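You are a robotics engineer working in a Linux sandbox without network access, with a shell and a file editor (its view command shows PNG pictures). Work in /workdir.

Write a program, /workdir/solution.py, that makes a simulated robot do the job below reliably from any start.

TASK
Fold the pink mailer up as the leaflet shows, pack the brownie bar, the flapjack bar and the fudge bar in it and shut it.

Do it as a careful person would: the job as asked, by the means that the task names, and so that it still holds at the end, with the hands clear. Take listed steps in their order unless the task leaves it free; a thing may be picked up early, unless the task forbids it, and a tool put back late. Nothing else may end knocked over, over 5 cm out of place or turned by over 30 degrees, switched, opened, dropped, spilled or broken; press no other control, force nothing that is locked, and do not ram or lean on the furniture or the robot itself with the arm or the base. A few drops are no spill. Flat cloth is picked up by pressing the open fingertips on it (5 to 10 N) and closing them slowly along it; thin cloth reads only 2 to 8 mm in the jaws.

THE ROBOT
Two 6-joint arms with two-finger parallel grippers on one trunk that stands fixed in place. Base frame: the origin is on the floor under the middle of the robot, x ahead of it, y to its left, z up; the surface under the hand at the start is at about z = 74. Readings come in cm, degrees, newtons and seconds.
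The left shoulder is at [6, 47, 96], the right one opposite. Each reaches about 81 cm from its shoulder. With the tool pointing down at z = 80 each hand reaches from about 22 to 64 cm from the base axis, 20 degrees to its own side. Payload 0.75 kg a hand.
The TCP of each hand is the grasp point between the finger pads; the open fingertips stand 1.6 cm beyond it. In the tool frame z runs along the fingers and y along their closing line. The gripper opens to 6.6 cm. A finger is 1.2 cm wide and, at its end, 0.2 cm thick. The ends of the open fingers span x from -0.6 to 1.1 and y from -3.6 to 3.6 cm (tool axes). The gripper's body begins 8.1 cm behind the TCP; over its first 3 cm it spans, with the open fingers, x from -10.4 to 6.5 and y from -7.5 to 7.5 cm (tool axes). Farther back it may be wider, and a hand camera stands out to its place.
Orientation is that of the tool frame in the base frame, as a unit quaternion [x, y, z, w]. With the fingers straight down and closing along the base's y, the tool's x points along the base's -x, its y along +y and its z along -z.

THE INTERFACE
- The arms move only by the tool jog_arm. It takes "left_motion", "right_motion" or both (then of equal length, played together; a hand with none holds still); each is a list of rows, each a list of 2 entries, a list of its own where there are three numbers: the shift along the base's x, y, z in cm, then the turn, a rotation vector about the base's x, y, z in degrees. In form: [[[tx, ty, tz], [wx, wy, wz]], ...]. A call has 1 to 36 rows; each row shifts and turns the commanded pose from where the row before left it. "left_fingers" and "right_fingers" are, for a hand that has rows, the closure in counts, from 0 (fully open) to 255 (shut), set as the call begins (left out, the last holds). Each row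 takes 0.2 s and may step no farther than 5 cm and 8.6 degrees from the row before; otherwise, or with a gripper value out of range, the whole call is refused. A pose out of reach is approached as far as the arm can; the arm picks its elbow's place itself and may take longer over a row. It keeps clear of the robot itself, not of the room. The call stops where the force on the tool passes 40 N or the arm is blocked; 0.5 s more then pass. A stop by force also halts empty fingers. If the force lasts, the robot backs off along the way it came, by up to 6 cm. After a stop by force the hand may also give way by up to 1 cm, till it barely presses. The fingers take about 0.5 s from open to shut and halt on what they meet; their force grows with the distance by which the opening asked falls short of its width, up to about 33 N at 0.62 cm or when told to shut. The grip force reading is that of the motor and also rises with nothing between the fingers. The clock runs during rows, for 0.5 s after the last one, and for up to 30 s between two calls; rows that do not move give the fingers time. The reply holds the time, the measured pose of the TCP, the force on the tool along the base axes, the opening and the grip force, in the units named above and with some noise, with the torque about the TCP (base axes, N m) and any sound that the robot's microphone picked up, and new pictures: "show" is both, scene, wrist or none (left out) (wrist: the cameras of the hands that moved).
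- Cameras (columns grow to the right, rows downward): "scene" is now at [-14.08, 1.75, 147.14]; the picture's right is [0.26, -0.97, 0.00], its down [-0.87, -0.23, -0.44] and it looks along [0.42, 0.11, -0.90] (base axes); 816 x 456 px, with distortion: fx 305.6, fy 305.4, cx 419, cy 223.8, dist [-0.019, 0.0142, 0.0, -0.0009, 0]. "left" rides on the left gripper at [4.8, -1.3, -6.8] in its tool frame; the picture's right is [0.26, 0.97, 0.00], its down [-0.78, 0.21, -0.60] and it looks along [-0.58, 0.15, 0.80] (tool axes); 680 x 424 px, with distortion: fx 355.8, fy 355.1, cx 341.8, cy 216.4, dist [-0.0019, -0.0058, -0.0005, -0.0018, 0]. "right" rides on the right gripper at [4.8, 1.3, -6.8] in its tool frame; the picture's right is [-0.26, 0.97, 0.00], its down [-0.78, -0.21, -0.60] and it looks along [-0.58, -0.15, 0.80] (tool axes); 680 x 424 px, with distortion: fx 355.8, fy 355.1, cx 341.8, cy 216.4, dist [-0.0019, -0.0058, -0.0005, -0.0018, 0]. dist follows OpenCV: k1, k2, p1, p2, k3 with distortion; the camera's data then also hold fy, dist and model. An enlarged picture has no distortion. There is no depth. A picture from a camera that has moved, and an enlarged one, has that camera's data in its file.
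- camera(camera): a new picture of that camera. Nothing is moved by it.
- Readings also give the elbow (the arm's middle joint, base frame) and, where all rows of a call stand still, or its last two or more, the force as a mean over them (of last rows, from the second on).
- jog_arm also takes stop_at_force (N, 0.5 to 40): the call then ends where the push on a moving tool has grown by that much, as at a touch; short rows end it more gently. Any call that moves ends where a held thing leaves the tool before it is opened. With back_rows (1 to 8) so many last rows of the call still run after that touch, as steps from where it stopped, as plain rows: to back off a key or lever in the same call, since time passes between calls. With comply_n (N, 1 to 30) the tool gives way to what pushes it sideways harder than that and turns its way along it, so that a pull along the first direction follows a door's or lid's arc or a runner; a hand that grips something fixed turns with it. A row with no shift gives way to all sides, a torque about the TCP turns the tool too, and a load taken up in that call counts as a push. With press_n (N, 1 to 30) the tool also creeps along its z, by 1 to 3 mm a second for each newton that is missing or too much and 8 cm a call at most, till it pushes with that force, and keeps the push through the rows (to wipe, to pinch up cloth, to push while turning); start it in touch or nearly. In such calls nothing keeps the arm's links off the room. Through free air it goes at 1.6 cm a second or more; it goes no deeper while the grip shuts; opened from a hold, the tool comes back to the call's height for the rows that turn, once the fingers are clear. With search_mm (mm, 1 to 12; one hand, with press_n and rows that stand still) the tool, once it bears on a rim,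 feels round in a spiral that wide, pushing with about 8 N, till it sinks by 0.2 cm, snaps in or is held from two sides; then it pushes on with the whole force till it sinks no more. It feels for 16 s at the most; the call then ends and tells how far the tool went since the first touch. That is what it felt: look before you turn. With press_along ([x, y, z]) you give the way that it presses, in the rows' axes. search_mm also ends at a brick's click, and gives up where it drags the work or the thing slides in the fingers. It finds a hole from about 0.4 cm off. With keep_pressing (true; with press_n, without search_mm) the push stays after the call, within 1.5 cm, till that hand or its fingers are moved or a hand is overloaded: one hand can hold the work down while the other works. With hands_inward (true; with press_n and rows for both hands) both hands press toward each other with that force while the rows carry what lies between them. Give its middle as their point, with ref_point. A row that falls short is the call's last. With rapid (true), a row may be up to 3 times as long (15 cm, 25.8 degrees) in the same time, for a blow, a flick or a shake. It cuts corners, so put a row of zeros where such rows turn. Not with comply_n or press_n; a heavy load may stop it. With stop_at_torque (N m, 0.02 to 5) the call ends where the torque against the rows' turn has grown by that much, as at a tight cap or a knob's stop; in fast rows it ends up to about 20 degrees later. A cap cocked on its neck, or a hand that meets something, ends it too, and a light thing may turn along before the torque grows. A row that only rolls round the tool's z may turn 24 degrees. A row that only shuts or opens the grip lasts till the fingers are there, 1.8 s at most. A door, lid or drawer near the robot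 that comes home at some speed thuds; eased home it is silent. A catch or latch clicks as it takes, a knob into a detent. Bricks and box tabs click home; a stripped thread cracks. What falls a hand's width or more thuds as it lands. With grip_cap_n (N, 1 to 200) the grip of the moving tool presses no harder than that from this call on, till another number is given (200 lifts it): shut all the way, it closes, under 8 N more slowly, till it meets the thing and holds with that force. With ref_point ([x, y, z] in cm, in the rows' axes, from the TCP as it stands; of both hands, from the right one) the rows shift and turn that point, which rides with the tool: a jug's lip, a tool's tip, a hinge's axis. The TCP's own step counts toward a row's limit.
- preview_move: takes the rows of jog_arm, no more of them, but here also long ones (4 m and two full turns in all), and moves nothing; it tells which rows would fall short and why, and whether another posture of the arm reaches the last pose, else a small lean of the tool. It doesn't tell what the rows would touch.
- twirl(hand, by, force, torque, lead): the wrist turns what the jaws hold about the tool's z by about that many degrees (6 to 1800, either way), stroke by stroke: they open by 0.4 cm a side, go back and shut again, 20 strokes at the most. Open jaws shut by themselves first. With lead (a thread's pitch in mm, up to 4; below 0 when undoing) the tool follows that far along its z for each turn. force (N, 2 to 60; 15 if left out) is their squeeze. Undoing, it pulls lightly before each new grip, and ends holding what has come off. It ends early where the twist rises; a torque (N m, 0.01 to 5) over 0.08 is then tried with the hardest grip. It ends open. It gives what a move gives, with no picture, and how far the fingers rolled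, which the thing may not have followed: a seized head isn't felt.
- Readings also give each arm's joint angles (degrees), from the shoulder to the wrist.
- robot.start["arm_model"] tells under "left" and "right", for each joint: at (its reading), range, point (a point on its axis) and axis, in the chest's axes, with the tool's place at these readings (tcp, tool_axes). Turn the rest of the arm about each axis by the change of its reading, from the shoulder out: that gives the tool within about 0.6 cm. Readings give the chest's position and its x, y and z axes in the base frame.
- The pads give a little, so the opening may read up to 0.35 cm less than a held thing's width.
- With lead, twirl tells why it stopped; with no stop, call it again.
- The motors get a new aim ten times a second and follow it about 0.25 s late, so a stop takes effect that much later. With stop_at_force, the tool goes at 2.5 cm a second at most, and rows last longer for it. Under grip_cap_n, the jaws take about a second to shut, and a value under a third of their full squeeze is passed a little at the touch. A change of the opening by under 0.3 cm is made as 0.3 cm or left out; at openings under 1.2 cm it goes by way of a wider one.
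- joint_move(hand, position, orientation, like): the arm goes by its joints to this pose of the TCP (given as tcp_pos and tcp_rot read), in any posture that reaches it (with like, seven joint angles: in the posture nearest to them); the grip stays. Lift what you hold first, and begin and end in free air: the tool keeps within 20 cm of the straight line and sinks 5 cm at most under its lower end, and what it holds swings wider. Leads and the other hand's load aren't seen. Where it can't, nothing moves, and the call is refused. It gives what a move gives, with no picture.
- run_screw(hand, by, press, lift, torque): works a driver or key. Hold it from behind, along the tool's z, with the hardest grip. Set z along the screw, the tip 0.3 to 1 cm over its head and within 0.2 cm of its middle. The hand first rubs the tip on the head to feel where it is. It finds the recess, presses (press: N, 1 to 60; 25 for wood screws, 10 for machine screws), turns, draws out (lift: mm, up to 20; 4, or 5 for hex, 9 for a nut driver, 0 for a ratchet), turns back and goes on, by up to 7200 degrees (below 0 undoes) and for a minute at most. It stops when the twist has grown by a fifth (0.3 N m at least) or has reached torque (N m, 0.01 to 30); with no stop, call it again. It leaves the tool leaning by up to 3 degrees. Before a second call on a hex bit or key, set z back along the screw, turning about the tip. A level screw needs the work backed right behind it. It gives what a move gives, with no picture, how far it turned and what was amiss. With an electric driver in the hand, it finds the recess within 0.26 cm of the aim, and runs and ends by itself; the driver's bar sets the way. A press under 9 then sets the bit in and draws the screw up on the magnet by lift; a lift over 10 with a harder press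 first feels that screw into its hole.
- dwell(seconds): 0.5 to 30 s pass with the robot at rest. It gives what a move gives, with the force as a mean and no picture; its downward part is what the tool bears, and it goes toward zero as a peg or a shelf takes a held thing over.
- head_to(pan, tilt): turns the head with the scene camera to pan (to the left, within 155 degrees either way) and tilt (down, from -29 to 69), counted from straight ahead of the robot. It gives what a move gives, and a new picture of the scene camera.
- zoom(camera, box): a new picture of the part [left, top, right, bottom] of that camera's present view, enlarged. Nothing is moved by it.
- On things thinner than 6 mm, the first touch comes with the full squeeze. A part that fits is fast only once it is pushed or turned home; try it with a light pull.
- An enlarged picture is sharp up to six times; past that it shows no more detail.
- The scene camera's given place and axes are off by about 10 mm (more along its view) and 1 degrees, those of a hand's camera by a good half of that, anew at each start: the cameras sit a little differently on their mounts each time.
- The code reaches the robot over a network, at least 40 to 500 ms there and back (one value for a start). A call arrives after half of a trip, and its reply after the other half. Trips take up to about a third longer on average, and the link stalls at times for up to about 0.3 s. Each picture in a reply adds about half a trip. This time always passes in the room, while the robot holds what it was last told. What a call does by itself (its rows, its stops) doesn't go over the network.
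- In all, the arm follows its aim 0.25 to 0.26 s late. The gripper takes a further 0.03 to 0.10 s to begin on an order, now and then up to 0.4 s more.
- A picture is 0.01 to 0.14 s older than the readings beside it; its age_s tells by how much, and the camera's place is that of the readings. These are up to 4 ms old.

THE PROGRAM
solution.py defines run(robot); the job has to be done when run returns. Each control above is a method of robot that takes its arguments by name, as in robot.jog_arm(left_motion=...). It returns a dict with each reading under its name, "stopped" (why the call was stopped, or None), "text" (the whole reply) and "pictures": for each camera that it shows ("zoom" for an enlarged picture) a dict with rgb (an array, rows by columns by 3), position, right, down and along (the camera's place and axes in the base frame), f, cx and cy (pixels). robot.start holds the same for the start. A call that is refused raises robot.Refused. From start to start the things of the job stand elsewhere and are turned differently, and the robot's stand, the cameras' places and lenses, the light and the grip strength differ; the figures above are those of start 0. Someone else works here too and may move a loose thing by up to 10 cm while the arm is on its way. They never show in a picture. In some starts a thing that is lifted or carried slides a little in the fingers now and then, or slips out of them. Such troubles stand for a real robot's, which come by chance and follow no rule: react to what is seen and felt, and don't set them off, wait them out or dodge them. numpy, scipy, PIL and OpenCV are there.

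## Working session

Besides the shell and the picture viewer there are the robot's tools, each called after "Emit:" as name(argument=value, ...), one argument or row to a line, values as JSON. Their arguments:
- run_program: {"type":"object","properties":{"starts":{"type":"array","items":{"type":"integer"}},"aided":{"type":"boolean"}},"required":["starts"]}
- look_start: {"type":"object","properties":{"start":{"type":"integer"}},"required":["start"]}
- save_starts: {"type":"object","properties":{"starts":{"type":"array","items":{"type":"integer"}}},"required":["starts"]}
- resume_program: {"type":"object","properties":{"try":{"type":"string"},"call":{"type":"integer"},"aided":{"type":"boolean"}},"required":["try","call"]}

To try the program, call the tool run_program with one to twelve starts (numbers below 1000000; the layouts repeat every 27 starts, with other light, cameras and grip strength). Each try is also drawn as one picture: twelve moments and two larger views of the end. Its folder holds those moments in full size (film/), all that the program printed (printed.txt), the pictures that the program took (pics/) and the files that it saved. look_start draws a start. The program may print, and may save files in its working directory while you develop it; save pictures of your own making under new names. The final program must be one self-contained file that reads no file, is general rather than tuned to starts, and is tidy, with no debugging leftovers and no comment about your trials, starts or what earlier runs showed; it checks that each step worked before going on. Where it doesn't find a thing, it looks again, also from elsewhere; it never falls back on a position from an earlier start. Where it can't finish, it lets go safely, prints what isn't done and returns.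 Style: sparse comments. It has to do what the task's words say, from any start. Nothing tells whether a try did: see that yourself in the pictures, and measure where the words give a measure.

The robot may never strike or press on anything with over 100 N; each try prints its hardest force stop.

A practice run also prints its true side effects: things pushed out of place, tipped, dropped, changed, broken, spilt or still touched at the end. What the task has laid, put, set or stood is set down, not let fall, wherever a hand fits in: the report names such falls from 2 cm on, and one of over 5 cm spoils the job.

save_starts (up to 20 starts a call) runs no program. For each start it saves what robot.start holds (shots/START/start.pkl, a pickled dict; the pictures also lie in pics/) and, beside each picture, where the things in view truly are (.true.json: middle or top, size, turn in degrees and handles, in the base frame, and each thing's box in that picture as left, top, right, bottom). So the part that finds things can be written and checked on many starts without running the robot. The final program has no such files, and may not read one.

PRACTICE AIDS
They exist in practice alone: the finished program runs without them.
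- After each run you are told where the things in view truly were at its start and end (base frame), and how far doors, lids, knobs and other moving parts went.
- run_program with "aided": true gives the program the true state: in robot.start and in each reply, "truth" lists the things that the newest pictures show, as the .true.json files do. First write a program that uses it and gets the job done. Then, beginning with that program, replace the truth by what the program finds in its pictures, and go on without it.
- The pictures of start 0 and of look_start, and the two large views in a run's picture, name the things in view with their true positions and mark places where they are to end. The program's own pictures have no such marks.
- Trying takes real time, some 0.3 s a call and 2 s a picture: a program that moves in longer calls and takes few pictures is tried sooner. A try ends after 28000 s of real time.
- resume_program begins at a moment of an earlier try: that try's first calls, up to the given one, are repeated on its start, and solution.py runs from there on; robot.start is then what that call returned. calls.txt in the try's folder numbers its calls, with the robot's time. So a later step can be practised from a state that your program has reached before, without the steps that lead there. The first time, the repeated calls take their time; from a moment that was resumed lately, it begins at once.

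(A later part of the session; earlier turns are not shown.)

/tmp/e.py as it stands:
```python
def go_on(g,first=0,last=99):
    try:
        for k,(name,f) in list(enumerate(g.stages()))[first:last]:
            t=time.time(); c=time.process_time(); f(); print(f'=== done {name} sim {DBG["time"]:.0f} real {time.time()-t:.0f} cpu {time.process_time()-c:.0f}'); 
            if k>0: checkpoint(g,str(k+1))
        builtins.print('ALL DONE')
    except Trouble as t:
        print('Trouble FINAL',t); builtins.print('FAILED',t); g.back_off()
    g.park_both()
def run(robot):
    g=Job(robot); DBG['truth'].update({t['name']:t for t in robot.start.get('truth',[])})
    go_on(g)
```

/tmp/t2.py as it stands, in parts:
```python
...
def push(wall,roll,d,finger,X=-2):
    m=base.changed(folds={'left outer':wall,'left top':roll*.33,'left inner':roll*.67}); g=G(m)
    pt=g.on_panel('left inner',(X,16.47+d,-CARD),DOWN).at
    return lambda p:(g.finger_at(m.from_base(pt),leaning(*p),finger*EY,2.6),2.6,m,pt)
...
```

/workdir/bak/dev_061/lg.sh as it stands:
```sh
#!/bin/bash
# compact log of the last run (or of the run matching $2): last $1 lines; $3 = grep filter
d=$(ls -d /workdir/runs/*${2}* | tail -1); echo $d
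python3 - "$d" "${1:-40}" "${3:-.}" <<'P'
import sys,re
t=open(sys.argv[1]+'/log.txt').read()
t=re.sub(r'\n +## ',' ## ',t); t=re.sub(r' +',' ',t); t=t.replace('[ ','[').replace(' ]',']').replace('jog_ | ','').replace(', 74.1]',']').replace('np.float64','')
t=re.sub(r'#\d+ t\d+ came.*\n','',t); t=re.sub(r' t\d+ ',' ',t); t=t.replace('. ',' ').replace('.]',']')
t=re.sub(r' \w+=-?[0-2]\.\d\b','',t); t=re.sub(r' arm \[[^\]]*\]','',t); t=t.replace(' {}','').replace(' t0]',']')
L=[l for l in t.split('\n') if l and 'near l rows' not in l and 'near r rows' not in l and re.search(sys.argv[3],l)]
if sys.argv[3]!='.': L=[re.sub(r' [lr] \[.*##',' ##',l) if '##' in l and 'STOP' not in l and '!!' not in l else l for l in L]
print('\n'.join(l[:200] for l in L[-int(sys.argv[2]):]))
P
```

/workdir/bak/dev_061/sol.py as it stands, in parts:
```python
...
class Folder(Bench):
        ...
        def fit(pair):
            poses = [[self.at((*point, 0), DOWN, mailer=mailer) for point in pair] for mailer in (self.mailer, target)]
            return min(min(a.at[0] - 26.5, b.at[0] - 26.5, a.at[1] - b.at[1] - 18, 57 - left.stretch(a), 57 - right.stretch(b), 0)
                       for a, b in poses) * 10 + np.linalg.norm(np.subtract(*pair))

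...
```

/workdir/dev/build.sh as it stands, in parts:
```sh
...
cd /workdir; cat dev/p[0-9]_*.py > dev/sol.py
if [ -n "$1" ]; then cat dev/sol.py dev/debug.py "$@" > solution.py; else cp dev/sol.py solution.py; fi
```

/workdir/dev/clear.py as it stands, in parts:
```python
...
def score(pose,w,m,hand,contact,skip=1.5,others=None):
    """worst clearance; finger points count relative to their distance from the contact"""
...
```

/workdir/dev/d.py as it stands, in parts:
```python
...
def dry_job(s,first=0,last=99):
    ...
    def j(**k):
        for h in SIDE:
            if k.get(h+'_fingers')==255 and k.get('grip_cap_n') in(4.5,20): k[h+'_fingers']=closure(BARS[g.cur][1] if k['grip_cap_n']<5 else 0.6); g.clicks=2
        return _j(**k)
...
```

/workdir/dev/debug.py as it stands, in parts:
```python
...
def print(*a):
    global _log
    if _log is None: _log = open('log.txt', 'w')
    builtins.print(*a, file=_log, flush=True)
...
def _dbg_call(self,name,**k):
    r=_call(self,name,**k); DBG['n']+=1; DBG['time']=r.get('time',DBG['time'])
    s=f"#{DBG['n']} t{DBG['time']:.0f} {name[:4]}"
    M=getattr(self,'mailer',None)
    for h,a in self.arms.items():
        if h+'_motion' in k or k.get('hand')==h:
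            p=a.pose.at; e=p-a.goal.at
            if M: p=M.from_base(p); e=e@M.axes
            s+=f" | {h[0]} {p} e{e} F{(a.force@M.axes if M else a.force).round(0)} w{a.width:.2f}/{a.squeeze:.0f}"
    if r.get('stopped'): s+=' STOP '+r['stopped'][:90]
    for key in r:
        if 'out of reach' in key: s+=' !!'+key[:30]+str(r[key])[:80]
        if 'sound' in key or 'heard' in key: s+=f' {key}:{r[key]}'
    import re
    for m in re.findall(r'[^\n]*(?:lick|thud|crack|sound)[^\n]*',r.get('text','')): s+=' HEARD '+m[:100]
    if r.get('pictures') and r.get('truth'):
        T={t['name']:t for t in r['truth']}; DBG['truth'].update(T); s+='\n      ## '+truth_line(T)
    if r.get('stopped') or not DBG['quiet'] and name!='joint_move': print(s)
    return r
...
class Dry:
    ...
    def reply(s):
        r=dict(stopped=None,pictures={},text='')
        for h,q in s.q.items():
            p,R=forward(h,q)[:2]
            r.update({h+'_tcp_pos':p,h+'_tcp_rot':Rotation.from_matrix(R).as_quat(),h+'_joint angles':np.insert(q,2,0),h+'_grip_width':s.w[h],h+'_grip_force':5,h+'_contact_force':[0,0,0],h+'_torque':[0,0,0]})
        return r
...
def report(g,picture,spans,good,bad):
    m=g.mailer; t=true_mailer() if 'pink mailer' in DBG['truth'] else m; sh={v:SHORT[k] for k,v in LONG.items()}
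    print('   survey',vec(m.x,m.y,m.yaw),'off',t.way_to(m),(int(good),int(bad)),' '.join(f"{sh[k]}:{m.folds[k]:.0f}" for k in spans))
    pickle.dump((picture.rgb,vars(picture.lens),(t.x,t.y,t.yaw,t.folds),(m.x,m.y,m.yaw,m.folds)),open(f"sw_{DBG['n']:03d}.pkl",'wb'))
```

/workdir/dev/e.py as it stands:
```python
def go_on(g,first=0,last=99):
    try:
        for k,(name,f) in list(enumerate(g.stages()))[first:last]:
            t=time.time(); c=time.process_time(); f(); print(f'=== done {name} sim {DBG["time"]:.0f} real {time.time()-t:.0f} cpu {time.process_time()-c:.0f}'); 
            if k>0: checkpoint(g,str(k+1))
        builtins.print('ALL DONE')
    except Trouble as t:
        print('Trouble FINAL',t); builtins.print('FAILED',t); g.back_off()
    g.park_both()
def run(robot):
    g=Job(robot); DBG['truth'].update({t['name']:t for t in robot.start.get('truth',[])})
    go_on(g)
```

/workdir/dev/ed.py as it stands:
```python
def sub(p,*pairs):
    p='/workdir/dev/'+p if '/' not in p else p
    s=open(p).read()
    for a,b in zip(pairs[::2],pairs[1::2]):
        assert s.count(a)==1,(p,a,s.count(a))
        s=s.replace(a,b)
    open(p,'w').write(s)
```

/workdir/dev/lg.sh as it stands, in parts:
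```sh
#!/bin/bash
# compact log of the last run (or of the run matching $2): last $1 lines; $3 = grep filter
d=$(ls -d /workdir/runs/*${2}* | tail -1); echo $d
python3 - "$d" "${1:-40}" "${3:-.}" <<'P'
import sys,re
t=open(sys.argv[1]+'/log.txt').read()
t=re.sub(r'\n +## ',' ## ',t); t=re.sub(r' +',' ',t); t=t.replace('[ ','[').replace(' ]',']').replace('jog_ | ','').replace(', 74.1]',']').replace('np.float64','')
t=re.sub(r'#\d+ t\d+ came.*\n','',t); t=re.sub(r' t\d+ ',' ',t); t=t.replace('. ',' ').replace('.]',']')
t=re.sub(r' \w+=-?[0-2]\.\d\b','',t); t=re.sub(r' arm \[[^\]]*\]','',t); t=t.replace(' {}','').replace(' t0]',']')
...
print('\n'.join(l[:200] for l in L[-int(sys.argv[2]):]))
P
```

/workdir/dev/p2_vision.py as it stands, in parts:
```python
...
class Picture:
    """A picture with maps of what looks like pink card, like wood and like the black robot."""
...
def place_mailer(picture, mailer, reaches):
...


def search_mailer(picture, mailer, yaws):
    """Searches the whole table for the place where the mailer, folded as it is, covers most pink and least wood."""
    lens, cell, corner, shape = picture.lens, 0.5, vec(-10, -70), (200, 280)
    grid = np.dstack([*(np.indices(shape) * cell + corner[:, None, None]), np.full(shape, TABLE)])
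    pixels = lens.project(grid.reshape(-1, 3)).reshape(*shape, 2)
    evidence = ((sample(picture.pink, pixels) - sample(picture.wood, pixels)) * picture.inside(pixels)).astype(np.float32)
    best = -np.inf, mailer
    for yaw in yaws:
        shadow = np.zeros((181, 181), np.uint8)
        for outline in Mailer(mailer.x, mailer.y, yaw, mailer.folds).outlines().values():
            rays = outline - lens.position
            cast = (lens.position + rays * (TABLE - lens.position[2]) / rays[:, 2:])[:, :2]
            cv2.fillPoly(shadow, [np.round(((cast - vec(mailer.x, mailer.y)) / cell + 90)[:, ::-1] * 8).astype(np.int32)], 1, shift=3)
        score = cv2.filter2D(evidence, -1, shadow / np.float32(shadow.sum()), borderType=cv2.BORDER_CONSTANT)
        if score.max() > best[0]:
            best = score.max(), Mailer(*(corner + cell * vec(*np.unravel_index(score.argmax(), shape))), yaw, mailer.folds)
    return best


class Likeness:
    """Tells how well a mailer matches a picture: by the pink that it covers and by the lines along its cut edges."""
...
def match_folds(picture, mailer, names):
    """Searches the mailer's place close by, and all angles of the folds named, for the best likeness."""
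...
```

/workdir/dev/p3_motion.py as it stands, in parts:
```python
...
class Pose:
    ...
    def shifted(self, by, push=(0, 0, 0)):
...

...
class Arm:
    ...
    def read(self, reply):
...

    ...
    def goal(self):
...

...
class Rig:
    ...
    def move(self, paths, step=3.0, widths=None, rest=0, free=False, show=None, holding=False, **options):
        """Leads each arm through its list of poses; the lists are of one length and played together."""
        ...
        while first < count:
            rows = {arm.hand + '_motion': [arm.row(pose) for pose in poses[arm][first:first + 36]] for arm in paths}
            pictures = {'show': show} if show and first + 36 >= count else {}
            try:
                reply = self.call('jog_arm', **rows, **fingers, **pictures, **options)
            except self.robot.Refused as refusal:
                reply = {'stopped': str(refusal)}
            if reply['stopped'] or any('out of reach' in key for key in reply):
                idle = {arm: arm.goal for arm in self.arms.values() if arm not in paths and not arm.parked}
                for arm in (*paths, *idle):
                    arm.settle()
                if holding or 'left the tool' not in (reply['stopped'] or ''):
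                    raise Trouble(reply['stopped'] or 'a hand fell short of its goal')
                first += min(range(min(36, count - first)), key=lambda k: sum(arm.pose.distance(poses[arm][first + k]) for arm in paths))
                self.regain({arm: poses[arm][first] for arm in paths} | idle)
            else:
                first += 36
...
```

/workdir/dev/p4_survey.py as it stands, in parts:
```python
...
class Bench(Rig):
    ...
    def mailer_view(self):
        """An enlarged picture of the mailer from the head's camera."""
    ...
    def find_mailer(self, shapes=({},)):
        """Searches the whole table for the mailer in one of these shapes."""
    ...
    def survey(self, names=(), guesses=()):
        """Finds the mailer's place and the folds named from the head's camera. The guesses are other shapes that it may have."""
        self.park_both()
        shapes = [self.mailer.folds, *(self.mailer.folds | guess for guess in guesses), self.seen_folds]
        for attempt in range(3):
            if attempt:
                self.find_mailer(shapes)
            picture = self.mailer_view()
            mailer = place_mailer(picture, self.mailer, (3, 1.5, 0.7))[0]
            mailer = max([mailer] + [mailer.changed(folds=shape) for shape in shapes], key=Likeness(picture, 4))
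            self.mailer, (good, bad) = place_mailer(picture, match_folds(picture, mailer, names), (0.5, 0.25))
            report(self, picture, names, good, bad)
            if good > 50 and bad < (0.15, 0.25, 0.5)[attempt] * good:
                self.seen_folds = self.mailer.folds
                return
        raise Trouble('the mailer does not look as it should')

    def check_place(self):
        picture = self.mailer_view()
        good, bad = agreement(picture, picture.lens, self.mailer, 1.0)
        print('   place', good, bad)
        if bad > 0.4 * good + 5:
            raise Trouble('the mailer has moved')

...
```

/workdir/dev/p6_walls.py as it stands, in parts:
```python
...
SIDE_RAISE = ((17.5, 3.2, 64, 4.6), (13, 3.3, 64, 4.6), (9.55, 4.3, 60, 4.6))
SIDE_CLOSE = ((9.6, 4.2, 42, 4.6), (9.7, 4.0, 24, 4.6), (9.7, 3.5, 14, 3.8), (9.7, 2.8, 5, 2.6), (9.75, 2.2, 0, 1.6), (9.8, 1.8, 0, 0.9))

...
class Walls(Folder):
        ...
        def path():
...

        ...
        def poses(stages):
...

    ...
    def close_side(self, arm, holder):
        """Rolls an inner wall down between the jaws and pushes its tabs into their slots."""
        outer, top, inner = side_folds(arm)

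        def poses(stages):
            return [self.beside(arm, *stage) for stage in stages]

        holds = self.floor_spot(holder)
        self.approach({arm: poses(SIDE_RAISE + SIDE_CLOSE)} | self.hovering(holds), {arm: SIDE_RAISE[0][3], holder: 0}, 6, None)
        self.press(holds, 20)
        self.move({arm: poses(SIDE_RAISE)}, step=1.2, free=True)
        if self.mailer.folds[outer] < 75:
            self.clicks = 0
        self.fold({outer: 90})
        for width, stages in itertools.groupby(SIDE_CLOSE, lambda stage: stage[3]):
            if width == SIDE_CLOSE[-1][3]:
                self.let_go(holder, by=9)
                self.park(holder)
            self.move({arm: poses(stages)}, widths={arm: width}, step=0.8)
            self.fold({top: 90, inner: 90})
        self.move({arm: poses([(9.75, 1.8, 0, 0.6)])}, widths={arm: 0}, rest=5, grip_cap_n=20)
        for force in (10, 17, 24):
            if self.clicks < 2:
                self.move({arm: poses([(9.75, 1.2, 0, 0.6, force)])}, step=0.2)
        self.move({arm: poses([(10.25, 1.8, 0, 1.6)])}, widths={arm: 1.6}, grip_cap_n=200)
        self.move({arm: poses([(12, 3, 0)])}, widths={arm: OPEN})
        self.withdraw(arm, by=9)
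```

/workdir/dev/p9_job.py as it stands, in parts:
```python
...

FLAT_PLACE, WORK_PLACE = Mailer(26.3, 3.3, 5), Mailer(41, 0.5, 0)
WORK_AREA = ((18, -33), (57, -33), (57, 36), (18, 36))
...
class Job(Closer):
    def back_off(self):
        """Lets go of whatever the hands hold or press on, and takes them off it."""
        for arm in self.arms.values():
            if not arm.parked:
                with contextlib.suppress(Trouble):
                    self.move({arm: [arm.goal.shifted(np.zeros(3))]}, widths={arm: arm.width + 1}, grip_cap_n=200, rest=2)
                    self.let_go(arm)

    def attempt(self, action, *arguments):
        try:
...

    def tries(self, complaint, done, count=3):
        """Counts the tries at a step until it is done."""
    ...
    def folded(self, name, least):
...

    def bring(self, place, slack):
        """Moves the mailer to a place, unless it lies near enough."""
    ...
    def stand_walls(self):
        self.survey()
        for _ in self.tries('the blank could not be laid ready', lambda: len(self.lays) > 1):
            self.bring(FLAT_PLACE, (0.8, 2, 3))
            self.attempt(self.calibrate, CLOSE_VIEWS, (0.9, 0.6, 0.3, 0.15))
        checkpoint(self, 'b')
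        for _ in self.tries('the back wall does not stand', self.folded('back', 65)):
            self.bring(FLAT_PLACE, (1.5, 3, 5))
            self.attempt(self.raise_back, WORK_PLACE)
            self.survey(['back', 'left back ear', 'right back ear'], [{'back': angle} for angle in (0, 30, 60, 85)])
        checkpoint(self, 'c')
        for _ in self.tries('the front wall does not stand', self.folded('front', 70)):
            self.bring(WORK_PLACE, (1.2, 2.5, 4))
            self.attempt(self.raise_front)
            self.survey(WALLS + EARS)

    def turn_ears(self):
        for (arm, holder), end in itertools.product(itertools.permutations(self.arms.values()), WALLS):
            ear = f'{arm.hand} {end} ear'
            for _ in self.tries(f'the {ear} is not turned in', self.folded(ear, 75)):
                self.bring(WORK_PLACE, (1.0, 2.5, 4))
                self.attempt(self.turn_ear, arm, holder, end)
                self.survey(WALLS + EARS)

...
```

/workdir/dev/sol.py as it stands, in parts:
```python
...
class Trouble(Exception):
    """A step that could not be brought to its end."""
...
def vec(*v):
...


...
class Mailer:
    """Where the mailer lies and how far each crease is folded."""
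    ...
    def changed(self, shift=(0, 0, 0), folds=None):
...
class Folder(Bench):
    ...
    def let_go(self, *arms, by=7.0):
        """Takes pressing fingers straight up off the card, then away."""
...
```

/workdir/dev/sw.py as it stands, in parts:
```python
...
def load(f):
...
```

```bash
cd /workdir; dev/lg.sh 1000 062_start14 | sed -n '/checkpoint 4/,/^#389/p' | grep -v -E "look|^#.*w6.5.*F=|jog" | cut -c1-175 | grep -A45 -E "checkpoint g" | cut -c1-175 | head -75
```

```text
=== checkpoint gl at call 295
#298 l [-3.45 16.3 5.19] e[-0.15 -0.16 -0.15] F[-6 3 6] w4.60/0 | r [-1.22 -5 2.48] e[-0.02 -0 -0.02] F[-7 -9 2] w0.00/17
#299 r [-1.06 -4.83 0.06] e[0.14 0.17 -0.04] F[-1 -1 20] w0.00/16
#300 l [-3.32 8.51 6.18] e[-0.02 0.15 -0.18] F[-1 2 -7] w4.60/0
#301 l [-2.55 7.44 5.11] e[-0.25 -0.09 0.15] F[-7 8 3] w4.60/0
#302 l [-1.98 7.7 4.13] e[-0.18 -0.08 0.15] F[-6 9 5] w3.64/1
#303 l [-1.82 8.21 3.3] e[-0.02 -0.11 0.38] F[-4 8 5] w2.48/0
#304 l [-1.72 8.55 2.98] e[0.08 -0.32 0.78] F[-7 9 10] w1.68/4
#305 r [-1.05 -4.85 0.07] e[4.4 1.79 -11.31] F[0 -1 2] w0.00/17 STOP stopped in row 2 (left hand): the held thing left the tool; the commanded pose is now the 
#308 l [-1.69 8.56 2.96] e[0.11 -0.31 0.76] F[-5 8 8] w1.44/21 | r [-1.09 -4.95 0.06] e[0.11 0.05 -0.04] F[-1 -3 17] w0.00/16
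#309 r [-5.47 -6.36 11.04] e[-0.02 0.29 -0.34] F[8 10 -3] w0.00/17
#311 l [-1.68 8.54 2.95] e[0.12 -0.73 1.15] F[-1 -5 14] w1.36/21
#312 l [-1.69 8.65 2.96] e[0.11 -0.72 1.16] F[1 -4 9] w1.28/20
#313 l [-1.68 8.61 2.94] e[0.12 -0.76 1.74] F[-7 4 28] w1.24/20
#314 l [-1.65 8.58 2.94] e[0.15 -0.79 1.74] F[-7 8 32] w1.24/19
#315 l [-1.65 8.57 2.9] e[0.15 -0.8 1.7] F[-6 3 38] w1.28/20
#316 l [-2.29 9.88 1.33] e[-0.49 0.51 -0.47] F[1 -3 -6] w1.60/0
#317 l [-2.08 8.76 2.79] e[-0.28 0.14 -0.21] F[-0 1 -7] w6.56/0
#318 l [-4.9 8.57 11.41] e[-0.32 -0.05 -0.15] F[8 -10 -3] w6.56/0
#320 zoom ## [[40.8, 1.0] -3] rfe=90 rbe=90 lt=73 lw=5.1
 survey [40.8 1.29 -2.28] off [-0 0.29 0.72] (196, 21) lo:90 lt:97 li:90 B:87 F:84
#324 l [-3.37 16.4 5.4] e[-0.07 -0.05 0.06] F[-5 3 6] w4.56/0 | r [-1.2 -4.9 2.45] e[0 0.1 -0.05] F[-7 -10 3] w0.00/16
#325 r [-1.13 -4.85 0.03] e[0.07 0.15 -0.07] F[-0 1 19] w0.00/16
#326 l [-3.48 8.38 6.29] e[-0.18 0.02 -0.07] F[-1 1 -6] w4.56/0
#327 l [-2.22 7.58 5.13] e[0.08 0.05 0.16] F[-6 7 2] w4.56/0
#328 l [-1.76 7.8 4.1] e[0.04 0.02 0.12] F[-6 9 3] w3.76/0
#329 l [-1.61 8.24 3.17] e[0.19 -0.09 0.25] F[-5 9 3] w2.68/0
#330 l [-1.67 8.67 2.52] e[0.13 -0.2 0.32] F[-5 9 3] w1.60/0
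#331 r [-5.48 -6.56 11.17] e[-0.03 0.11 -0.2] F[7 11 -2] w0.00/17
#333 l [-1.59 8.68 2.34] e[0.21 -0.59 0.54] F[2 -6 6] w0.88/6
#334 l [-1.58 9.19 2.06] e[0.22 -0.18 0.26] F[2 -4 0] w0.56/21
#335 l [-1.56 9.16 2.03] e[0.24 -0.21 0.83] F[-3 0 21] w0.56/21
#336 l [-1.56 9.18 1.9] e[0.24 -0.19 0.7] F[-3 1 27] w0.56/21
#337 l [-1.56 9.17 1.85] e[0.24 -0.2 0.65] F[-4 5 29] w0.56/21 heard:click, click HEARD heard: click, click
#338 l [-2.08 9.69 1.47] e[-0.28 0.32 -0.33] F[2 -4 -7] w1.56/0
#339 l [-1.86 8.63 2.9] e[-0.06 0.01 -0.1] F[-0 1 -6] w6.60/0
#340 l [-4.51 8.49 11.58] e[0.07 -0.13 0.02] F[5 -9 -3] w6.60/0
#342 zoom ## [[40.5, 1.5] -3] rfe=89 rbe=89 lt=89 lw=5.1
 survey [40.48 1.75 -1.98] off [-0.02 0.25 1.02] (228, 20) lo:90 lt:97 li:99 B:88 F:87
=== done the left side wall sim 760 real 174 cpu 5
=== checkpoint 5 at call 342
#347 r [-1.46 -19.68 0.72] e[0.04 -0.08 -0] F[0 0 4] w6.56/0
#348 r [-1.64 -19.8 -0.07] e[-0.14 -0.2 0] F[-1 -2 27] w6.44/0
#349 r [-1.62 -19.59 -0.08] e[-0.12 0.01 -0] F[-4 -5 23] w6.00/8
#350 r [-1.62 -19.11 1.66] e[-0.12 -0.19 0.21] F[-5 -9 18] w6.00/8
#351 r [-1.55 -19.6 5.66] e[-0.05 0 -0.26] F[3 3 2] w6.60/0 ## [[40.7, 1.7] -3] F=87 B=87 rfe=89 rbe=89 lt=89 ri=7.2
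--
=== checkpoint gr at call 372
#375 l [-1.15 5.15 2.57] e[0.05 0.15 0.07] F[-6 8 4] w0.00/16 | r [-3.45 -16.47 5.27] e[-0.15 -0.01 -0.07] F[-3 -4 5] w4.60/0
#376 l [-0.99 5.02 0.03] e[0.21 0.02 -0.07] F[-1 3 20] w0.00/17
#377 r [-3.25 -8.45 6.13] e[0.05 -0.09 -0.23] F[-1 -3 -7] w4.60/0
#378 r [-2.6 -7.38 5.09] e[-0.3 0.14 0.12] F[-5 -8 4] w4.64/1
#379 r [-2.01 -7.68 4.25] e[-0.21 0.1 0.27] F[-4 -9 3] w3.68/0
#380 r [-1.85 -8.18 3.32] e[-0.05 0.15 0.4] F[-5 -7 4] w2.56/0
#381 r [-1.76 -8.38 2.96] e[0.04 0.49 0.76] F[-4 -7 7] w1.68/2
#382 l [-5.35 6.38 11.22] e[0.1 -0.05 -0.16] F[8 -9 -3] w0.00/16
#384 r [-1.76 -8.52 2.9] e[0.04 0.75 1.1] F[0 5 11] w1.48/15
#385 r [-1.77 -8.54 2.9] e[0.03 0.83 1.1] F[1 7 6] w1.44/14
#386 r [-1.74 -8.54 2.88] e[0.06 0.83 1.68] F[-6 -7 26] w1.44/14
#387 r [-1.72 -8.54 2.7] e[0.08 0.83 1.5] F[-3 -1 30] w1.52/16
#388 r [-1.71 -8.52 2.55] e[0.09 0.85 1.35] F[-3 -1 32] w1.52/16
#389 r [-2.18 -9.89 1.29] e[-0.38 -0.52 -0.51] F[-1 -0 -7] w1.64/0
```

```bash
cd /workdir; cat > /tmp/s.py <<'E'
from ed import sub
sub('p2_vision.py',
"""    best = -np.inf, mailer
""","""    best = -np.inf, 0, mailer
""",
"""        score = cv2.filter2D(evidence, -1, shadow / np.float32(shadow.sum()), borderType=cv2.BORDER_CONSTANT)
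        if score.max() > best[0]:
            best = score.max(), Mailer(*(corner + cell * vec(*np.unravel_index(score.argmax(), shape))), yaw, mailer.folds)
    return best
""","""        score = cv2.filter2D(evidence, -1, np.float32(shadow), borderType=cv2.BORDER_CONSTANT)
        if score.max() > best[0]:
            place = corner + cell * vec(*np.unravel_index(score.argmax(), shape))
            best = score.max(), score.max() / shadow.sum(), Mailer(*place, yaw, mailer.folds)
    return best[1:]
""")
s=open('/workdir/dev/p4_survey.py').read()
a=s.index("        for attempt in range(3):\n            if attempt:"); b=s.index("    def check_place")
s=s[:a]+'''        fits = []
        while len(fits) < 2 and all(doubt > 0.3 for doubt, _ in fits):
            if fits:
                self.find_mailer(shapes)
            picture = self.mailer_view()
            mailer = place_mailer(picture, self.mailer, (3, 1.5, 0.7))[0]
            mailer = max([mailer] + [mailer.changed(folds=shape) for shape in shapes], key=Likeness(picture, 4))
            standing = ['back'] * (mailer.folds['back'] > 20 and 'back' not in names)
            self.mailer, (good, bad) = place_mailer(picture, match_folds(picture, mailer, [*standing, *names]), (0.5, 0.25))
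            report(self, picture, [*standing, *names], good, bad)
            fits.append(((bad + 10) / (good + 1), self.mailer))
        doubt, self.mailer = min(fits, key=lambda fit: fit[0])
        if doubt > 0.6:
            raise Trouble('the mailer does not look as it should')
        self.seen_folds = self.mailer.folds

'''+s[b:]
open('/workdir/dev/p4_survey.py','w').write(s)
sub('p3_motion.py',
"if arm not in paths and not arm.parked}","if arm not in paths and not arm.parked and reply['stopped']}")
sub('p9_job.py',
"""            if not arm.parked:
                with contextlib.suppress(Trouble):
                    self.move({arm: [arm.goal.shifted(np.zeros(3))]}, widths={arm: arm.width + 1}, grip_cap_n=200, rest=2)
                    self.let_go(arm)
""","""            for _ in range(0 if arm.parked else 3):
                with contextlib.suppress(Trouble):
                    self.move({arm: [arm.goal.shifted(np.zeros(3))]})
                    if arm.width > 0.05:
                        self.move({arm: [arm.goal]}, widths={arm: arm.width + 1}, grip_cap_n=200, rest=2)
                    self.let_go(arm)
                    break
""",
"Mailer(41, 0.5, 0)","Mailer(41.5, 0.5, 0)",
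"self.attempt(self.raise_back, WORK_PLACE)","self.attempt(self.raise_back, WORK_PLACE.changed((1, 0, 2)))",
"['back', 'left back ear', 'right back ear'], [","['back', 'left back ear', 'right back ear', 'left wing'], [",
"""        for _ in self.tries('the front wall does not stand', self.folded('front', 70)):
            self.bring(WORK_PLACE, (1.2, 2.5, 4))""","""        for n in self.tries('the front wall does not stand', self.folded('front', 70)):
            self.bring(WORK_PLACE.changed((0.4 + n, 0, 0)), (0.9, 2.5, 4))""",
"self.bring(WORK_PLACE, (1.0, 2.5, 4))","self.bring(WORK_PLACE, (1.2, 2.5, 4))")
sub('p6_walls.py',
"(9.7, 3.5, 14, 3.8), (9.7, 2.8, 5, 2.6), (9.75, 2.2, 0, 1.6), (9.8, 1.8, 0, 0.9))","(9.7, 3.3, 14, 3.8), (9.7, 2.6, 5, 2.6), (9.75, 2.6, 0, 1.6), (9.8, 2.7, 0, 0.9))",
"""        self.move({arm: poses([(9.75, 1.8, 0, 0.6)])}, widths={arm: 0}, rest=5, grip_cap_n=20)
        for force in (10, 17, 24):
            if self.clicks < 2:
                self.move({arm: poses([(9.75, 1.2, 0, 0.6, force)])}, step=0.2)
        self.move({arm: poses([(10.25, 1.8, 0, 1.6)])}, widths={arm: 1.6}, grip_cap_n=200)
""","""        self.move({arm: poses([(9.75, 2.7, 0, 0.6)])}, widths={arm: 0}, rest=5, grip_cap_n=16 - 4 * arm.side)
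        for force in (8, 13, 18, 23, 28):
            if self.clicks < 2 and arm.width < 0.85:
                self.move({arm: poses([(9.75, 2.2, 0, 0.6, force)])}, step=0.2)
        self.move({arm: [arm.pose]})
        self.move({arm: poses([(10.25, 2.7, 0, 1.6)])}, widths={arm: 1.6}, grip_cap_n=200)
""")
sub('debug.py',
"""    if r.get('stopped'): s+=' STOP '""","""        elif name in('jog_arm','dwell') and a.push.any(): s+=f" ({h[0]} F{np.linalg.norm(a.force):.0f})"
    if r.get('stopped'): s+=' STOP '""")
E
dev/py /tmp/s.py; dev/build.sh /tmp/e.py
cat > /tmp/t.py <<'E'
import sys; sys.path.insert(0,'/workdir/dev')
from sw import *
import json,glob
for run,n in (('062_start3',264),('062_start14',416)):
    f=glob.glob(f'/workdir/runs/{run}/pics/*scene.png'); f=sorted(f)[-1]
    d=json.load(open(f[:-4]+'.json')); d['rgb']=cv2.imread(f)[...,::-1].copy(); d.setdefault('f',d.get('fx'))
    p=Picture(d); m=load(f'/workdir/runs/{run}/sw_{n-1}.pkl')[2]
    sc,r=search_mailer(p,m,range(-90,91,5)); print(f,sc,r.x,r.y,r.yaw)
E
dev/py /tmp/t.py
cat > /tmp/d5.py <<'E'
checkpoint=lambda g,n:None
for x in (40.4,42.7):
    WORK_PLACE=Mailer(x,0.5,0); builtins.print('----',x); g,B=dry_job(26)
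E
dev/dry.sh "$(cat /tmp/d.py /tmp/d5.py)" 2>&1 | grep -E "leaf|plate|---|Trouble|LIMIT|Q2|SING|ALL|FAIL" | cut -c1-150 | head -60
```

```text
/workdir/runs/062_start3/pics/313_scene.png 0.9438058436602011 39.5 0.0 0
/workdir/runs/062_start14/pics/470_scene.png 0.9221674552611138 39.5 0.0 0
---- 40.4
26 Trouble FINAL the left wall is not locked
FAILED the left wall is not locked
---- 42.7
26    near r rows approach<hem<turn_ear B90 rail/leaf=0.0
26    near r rows hem<turn_ear<attempt B90 rail/leaf=0.0
26 Trouble FINAL the left wall is not locked
FAILED the left wall is not locked
```

```bash
cd /workdir; cat > /tmp/s.py <<'E'
from ed import sub
sub('p9_job.py',"Mailer(41.5, 0.5, 0)","Mailer(41, 0.5, 0)","WORK_PLACE.changed((1, 0, 2))","WORK_PLACE.changed((1.4, 0, 2))","(0.4 + n, 0, 0)), (0.9,","(0.8 + n, 0, 0)), (1.0,","(1.2, 2.5, 4))","(1.0, 2.5, 4))")
sub('/tmp/d.py',"in(4.5,20):","in(4.5,20,12) and not(k['grip_cap_n']==12 and g.mailer.folds['left outer']<5):")
E
dev/py /tmp/s.py
cat > /tmp/d5.py <<'E'
checkpoint=lambda g,n:None
for x in (40.,42.):
    WORK_PLACE=Mailer(x,0.5,0); builtins.print('----',x); g,B=dry_job(26)
E
dev/dry.sh "$(cat /tmp/d.py /tmp/d5.py)" 2>&1 | grep -E "leaf|plate|---|Trouble|LIMIT|Q2|SING|ALL|FAIL" | cut -c1-150 | head -60; dev/build.sh /tmp/e.py
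```

```text
---- 40.0
ALL DONE
---- 42.0
ALL DONE
```

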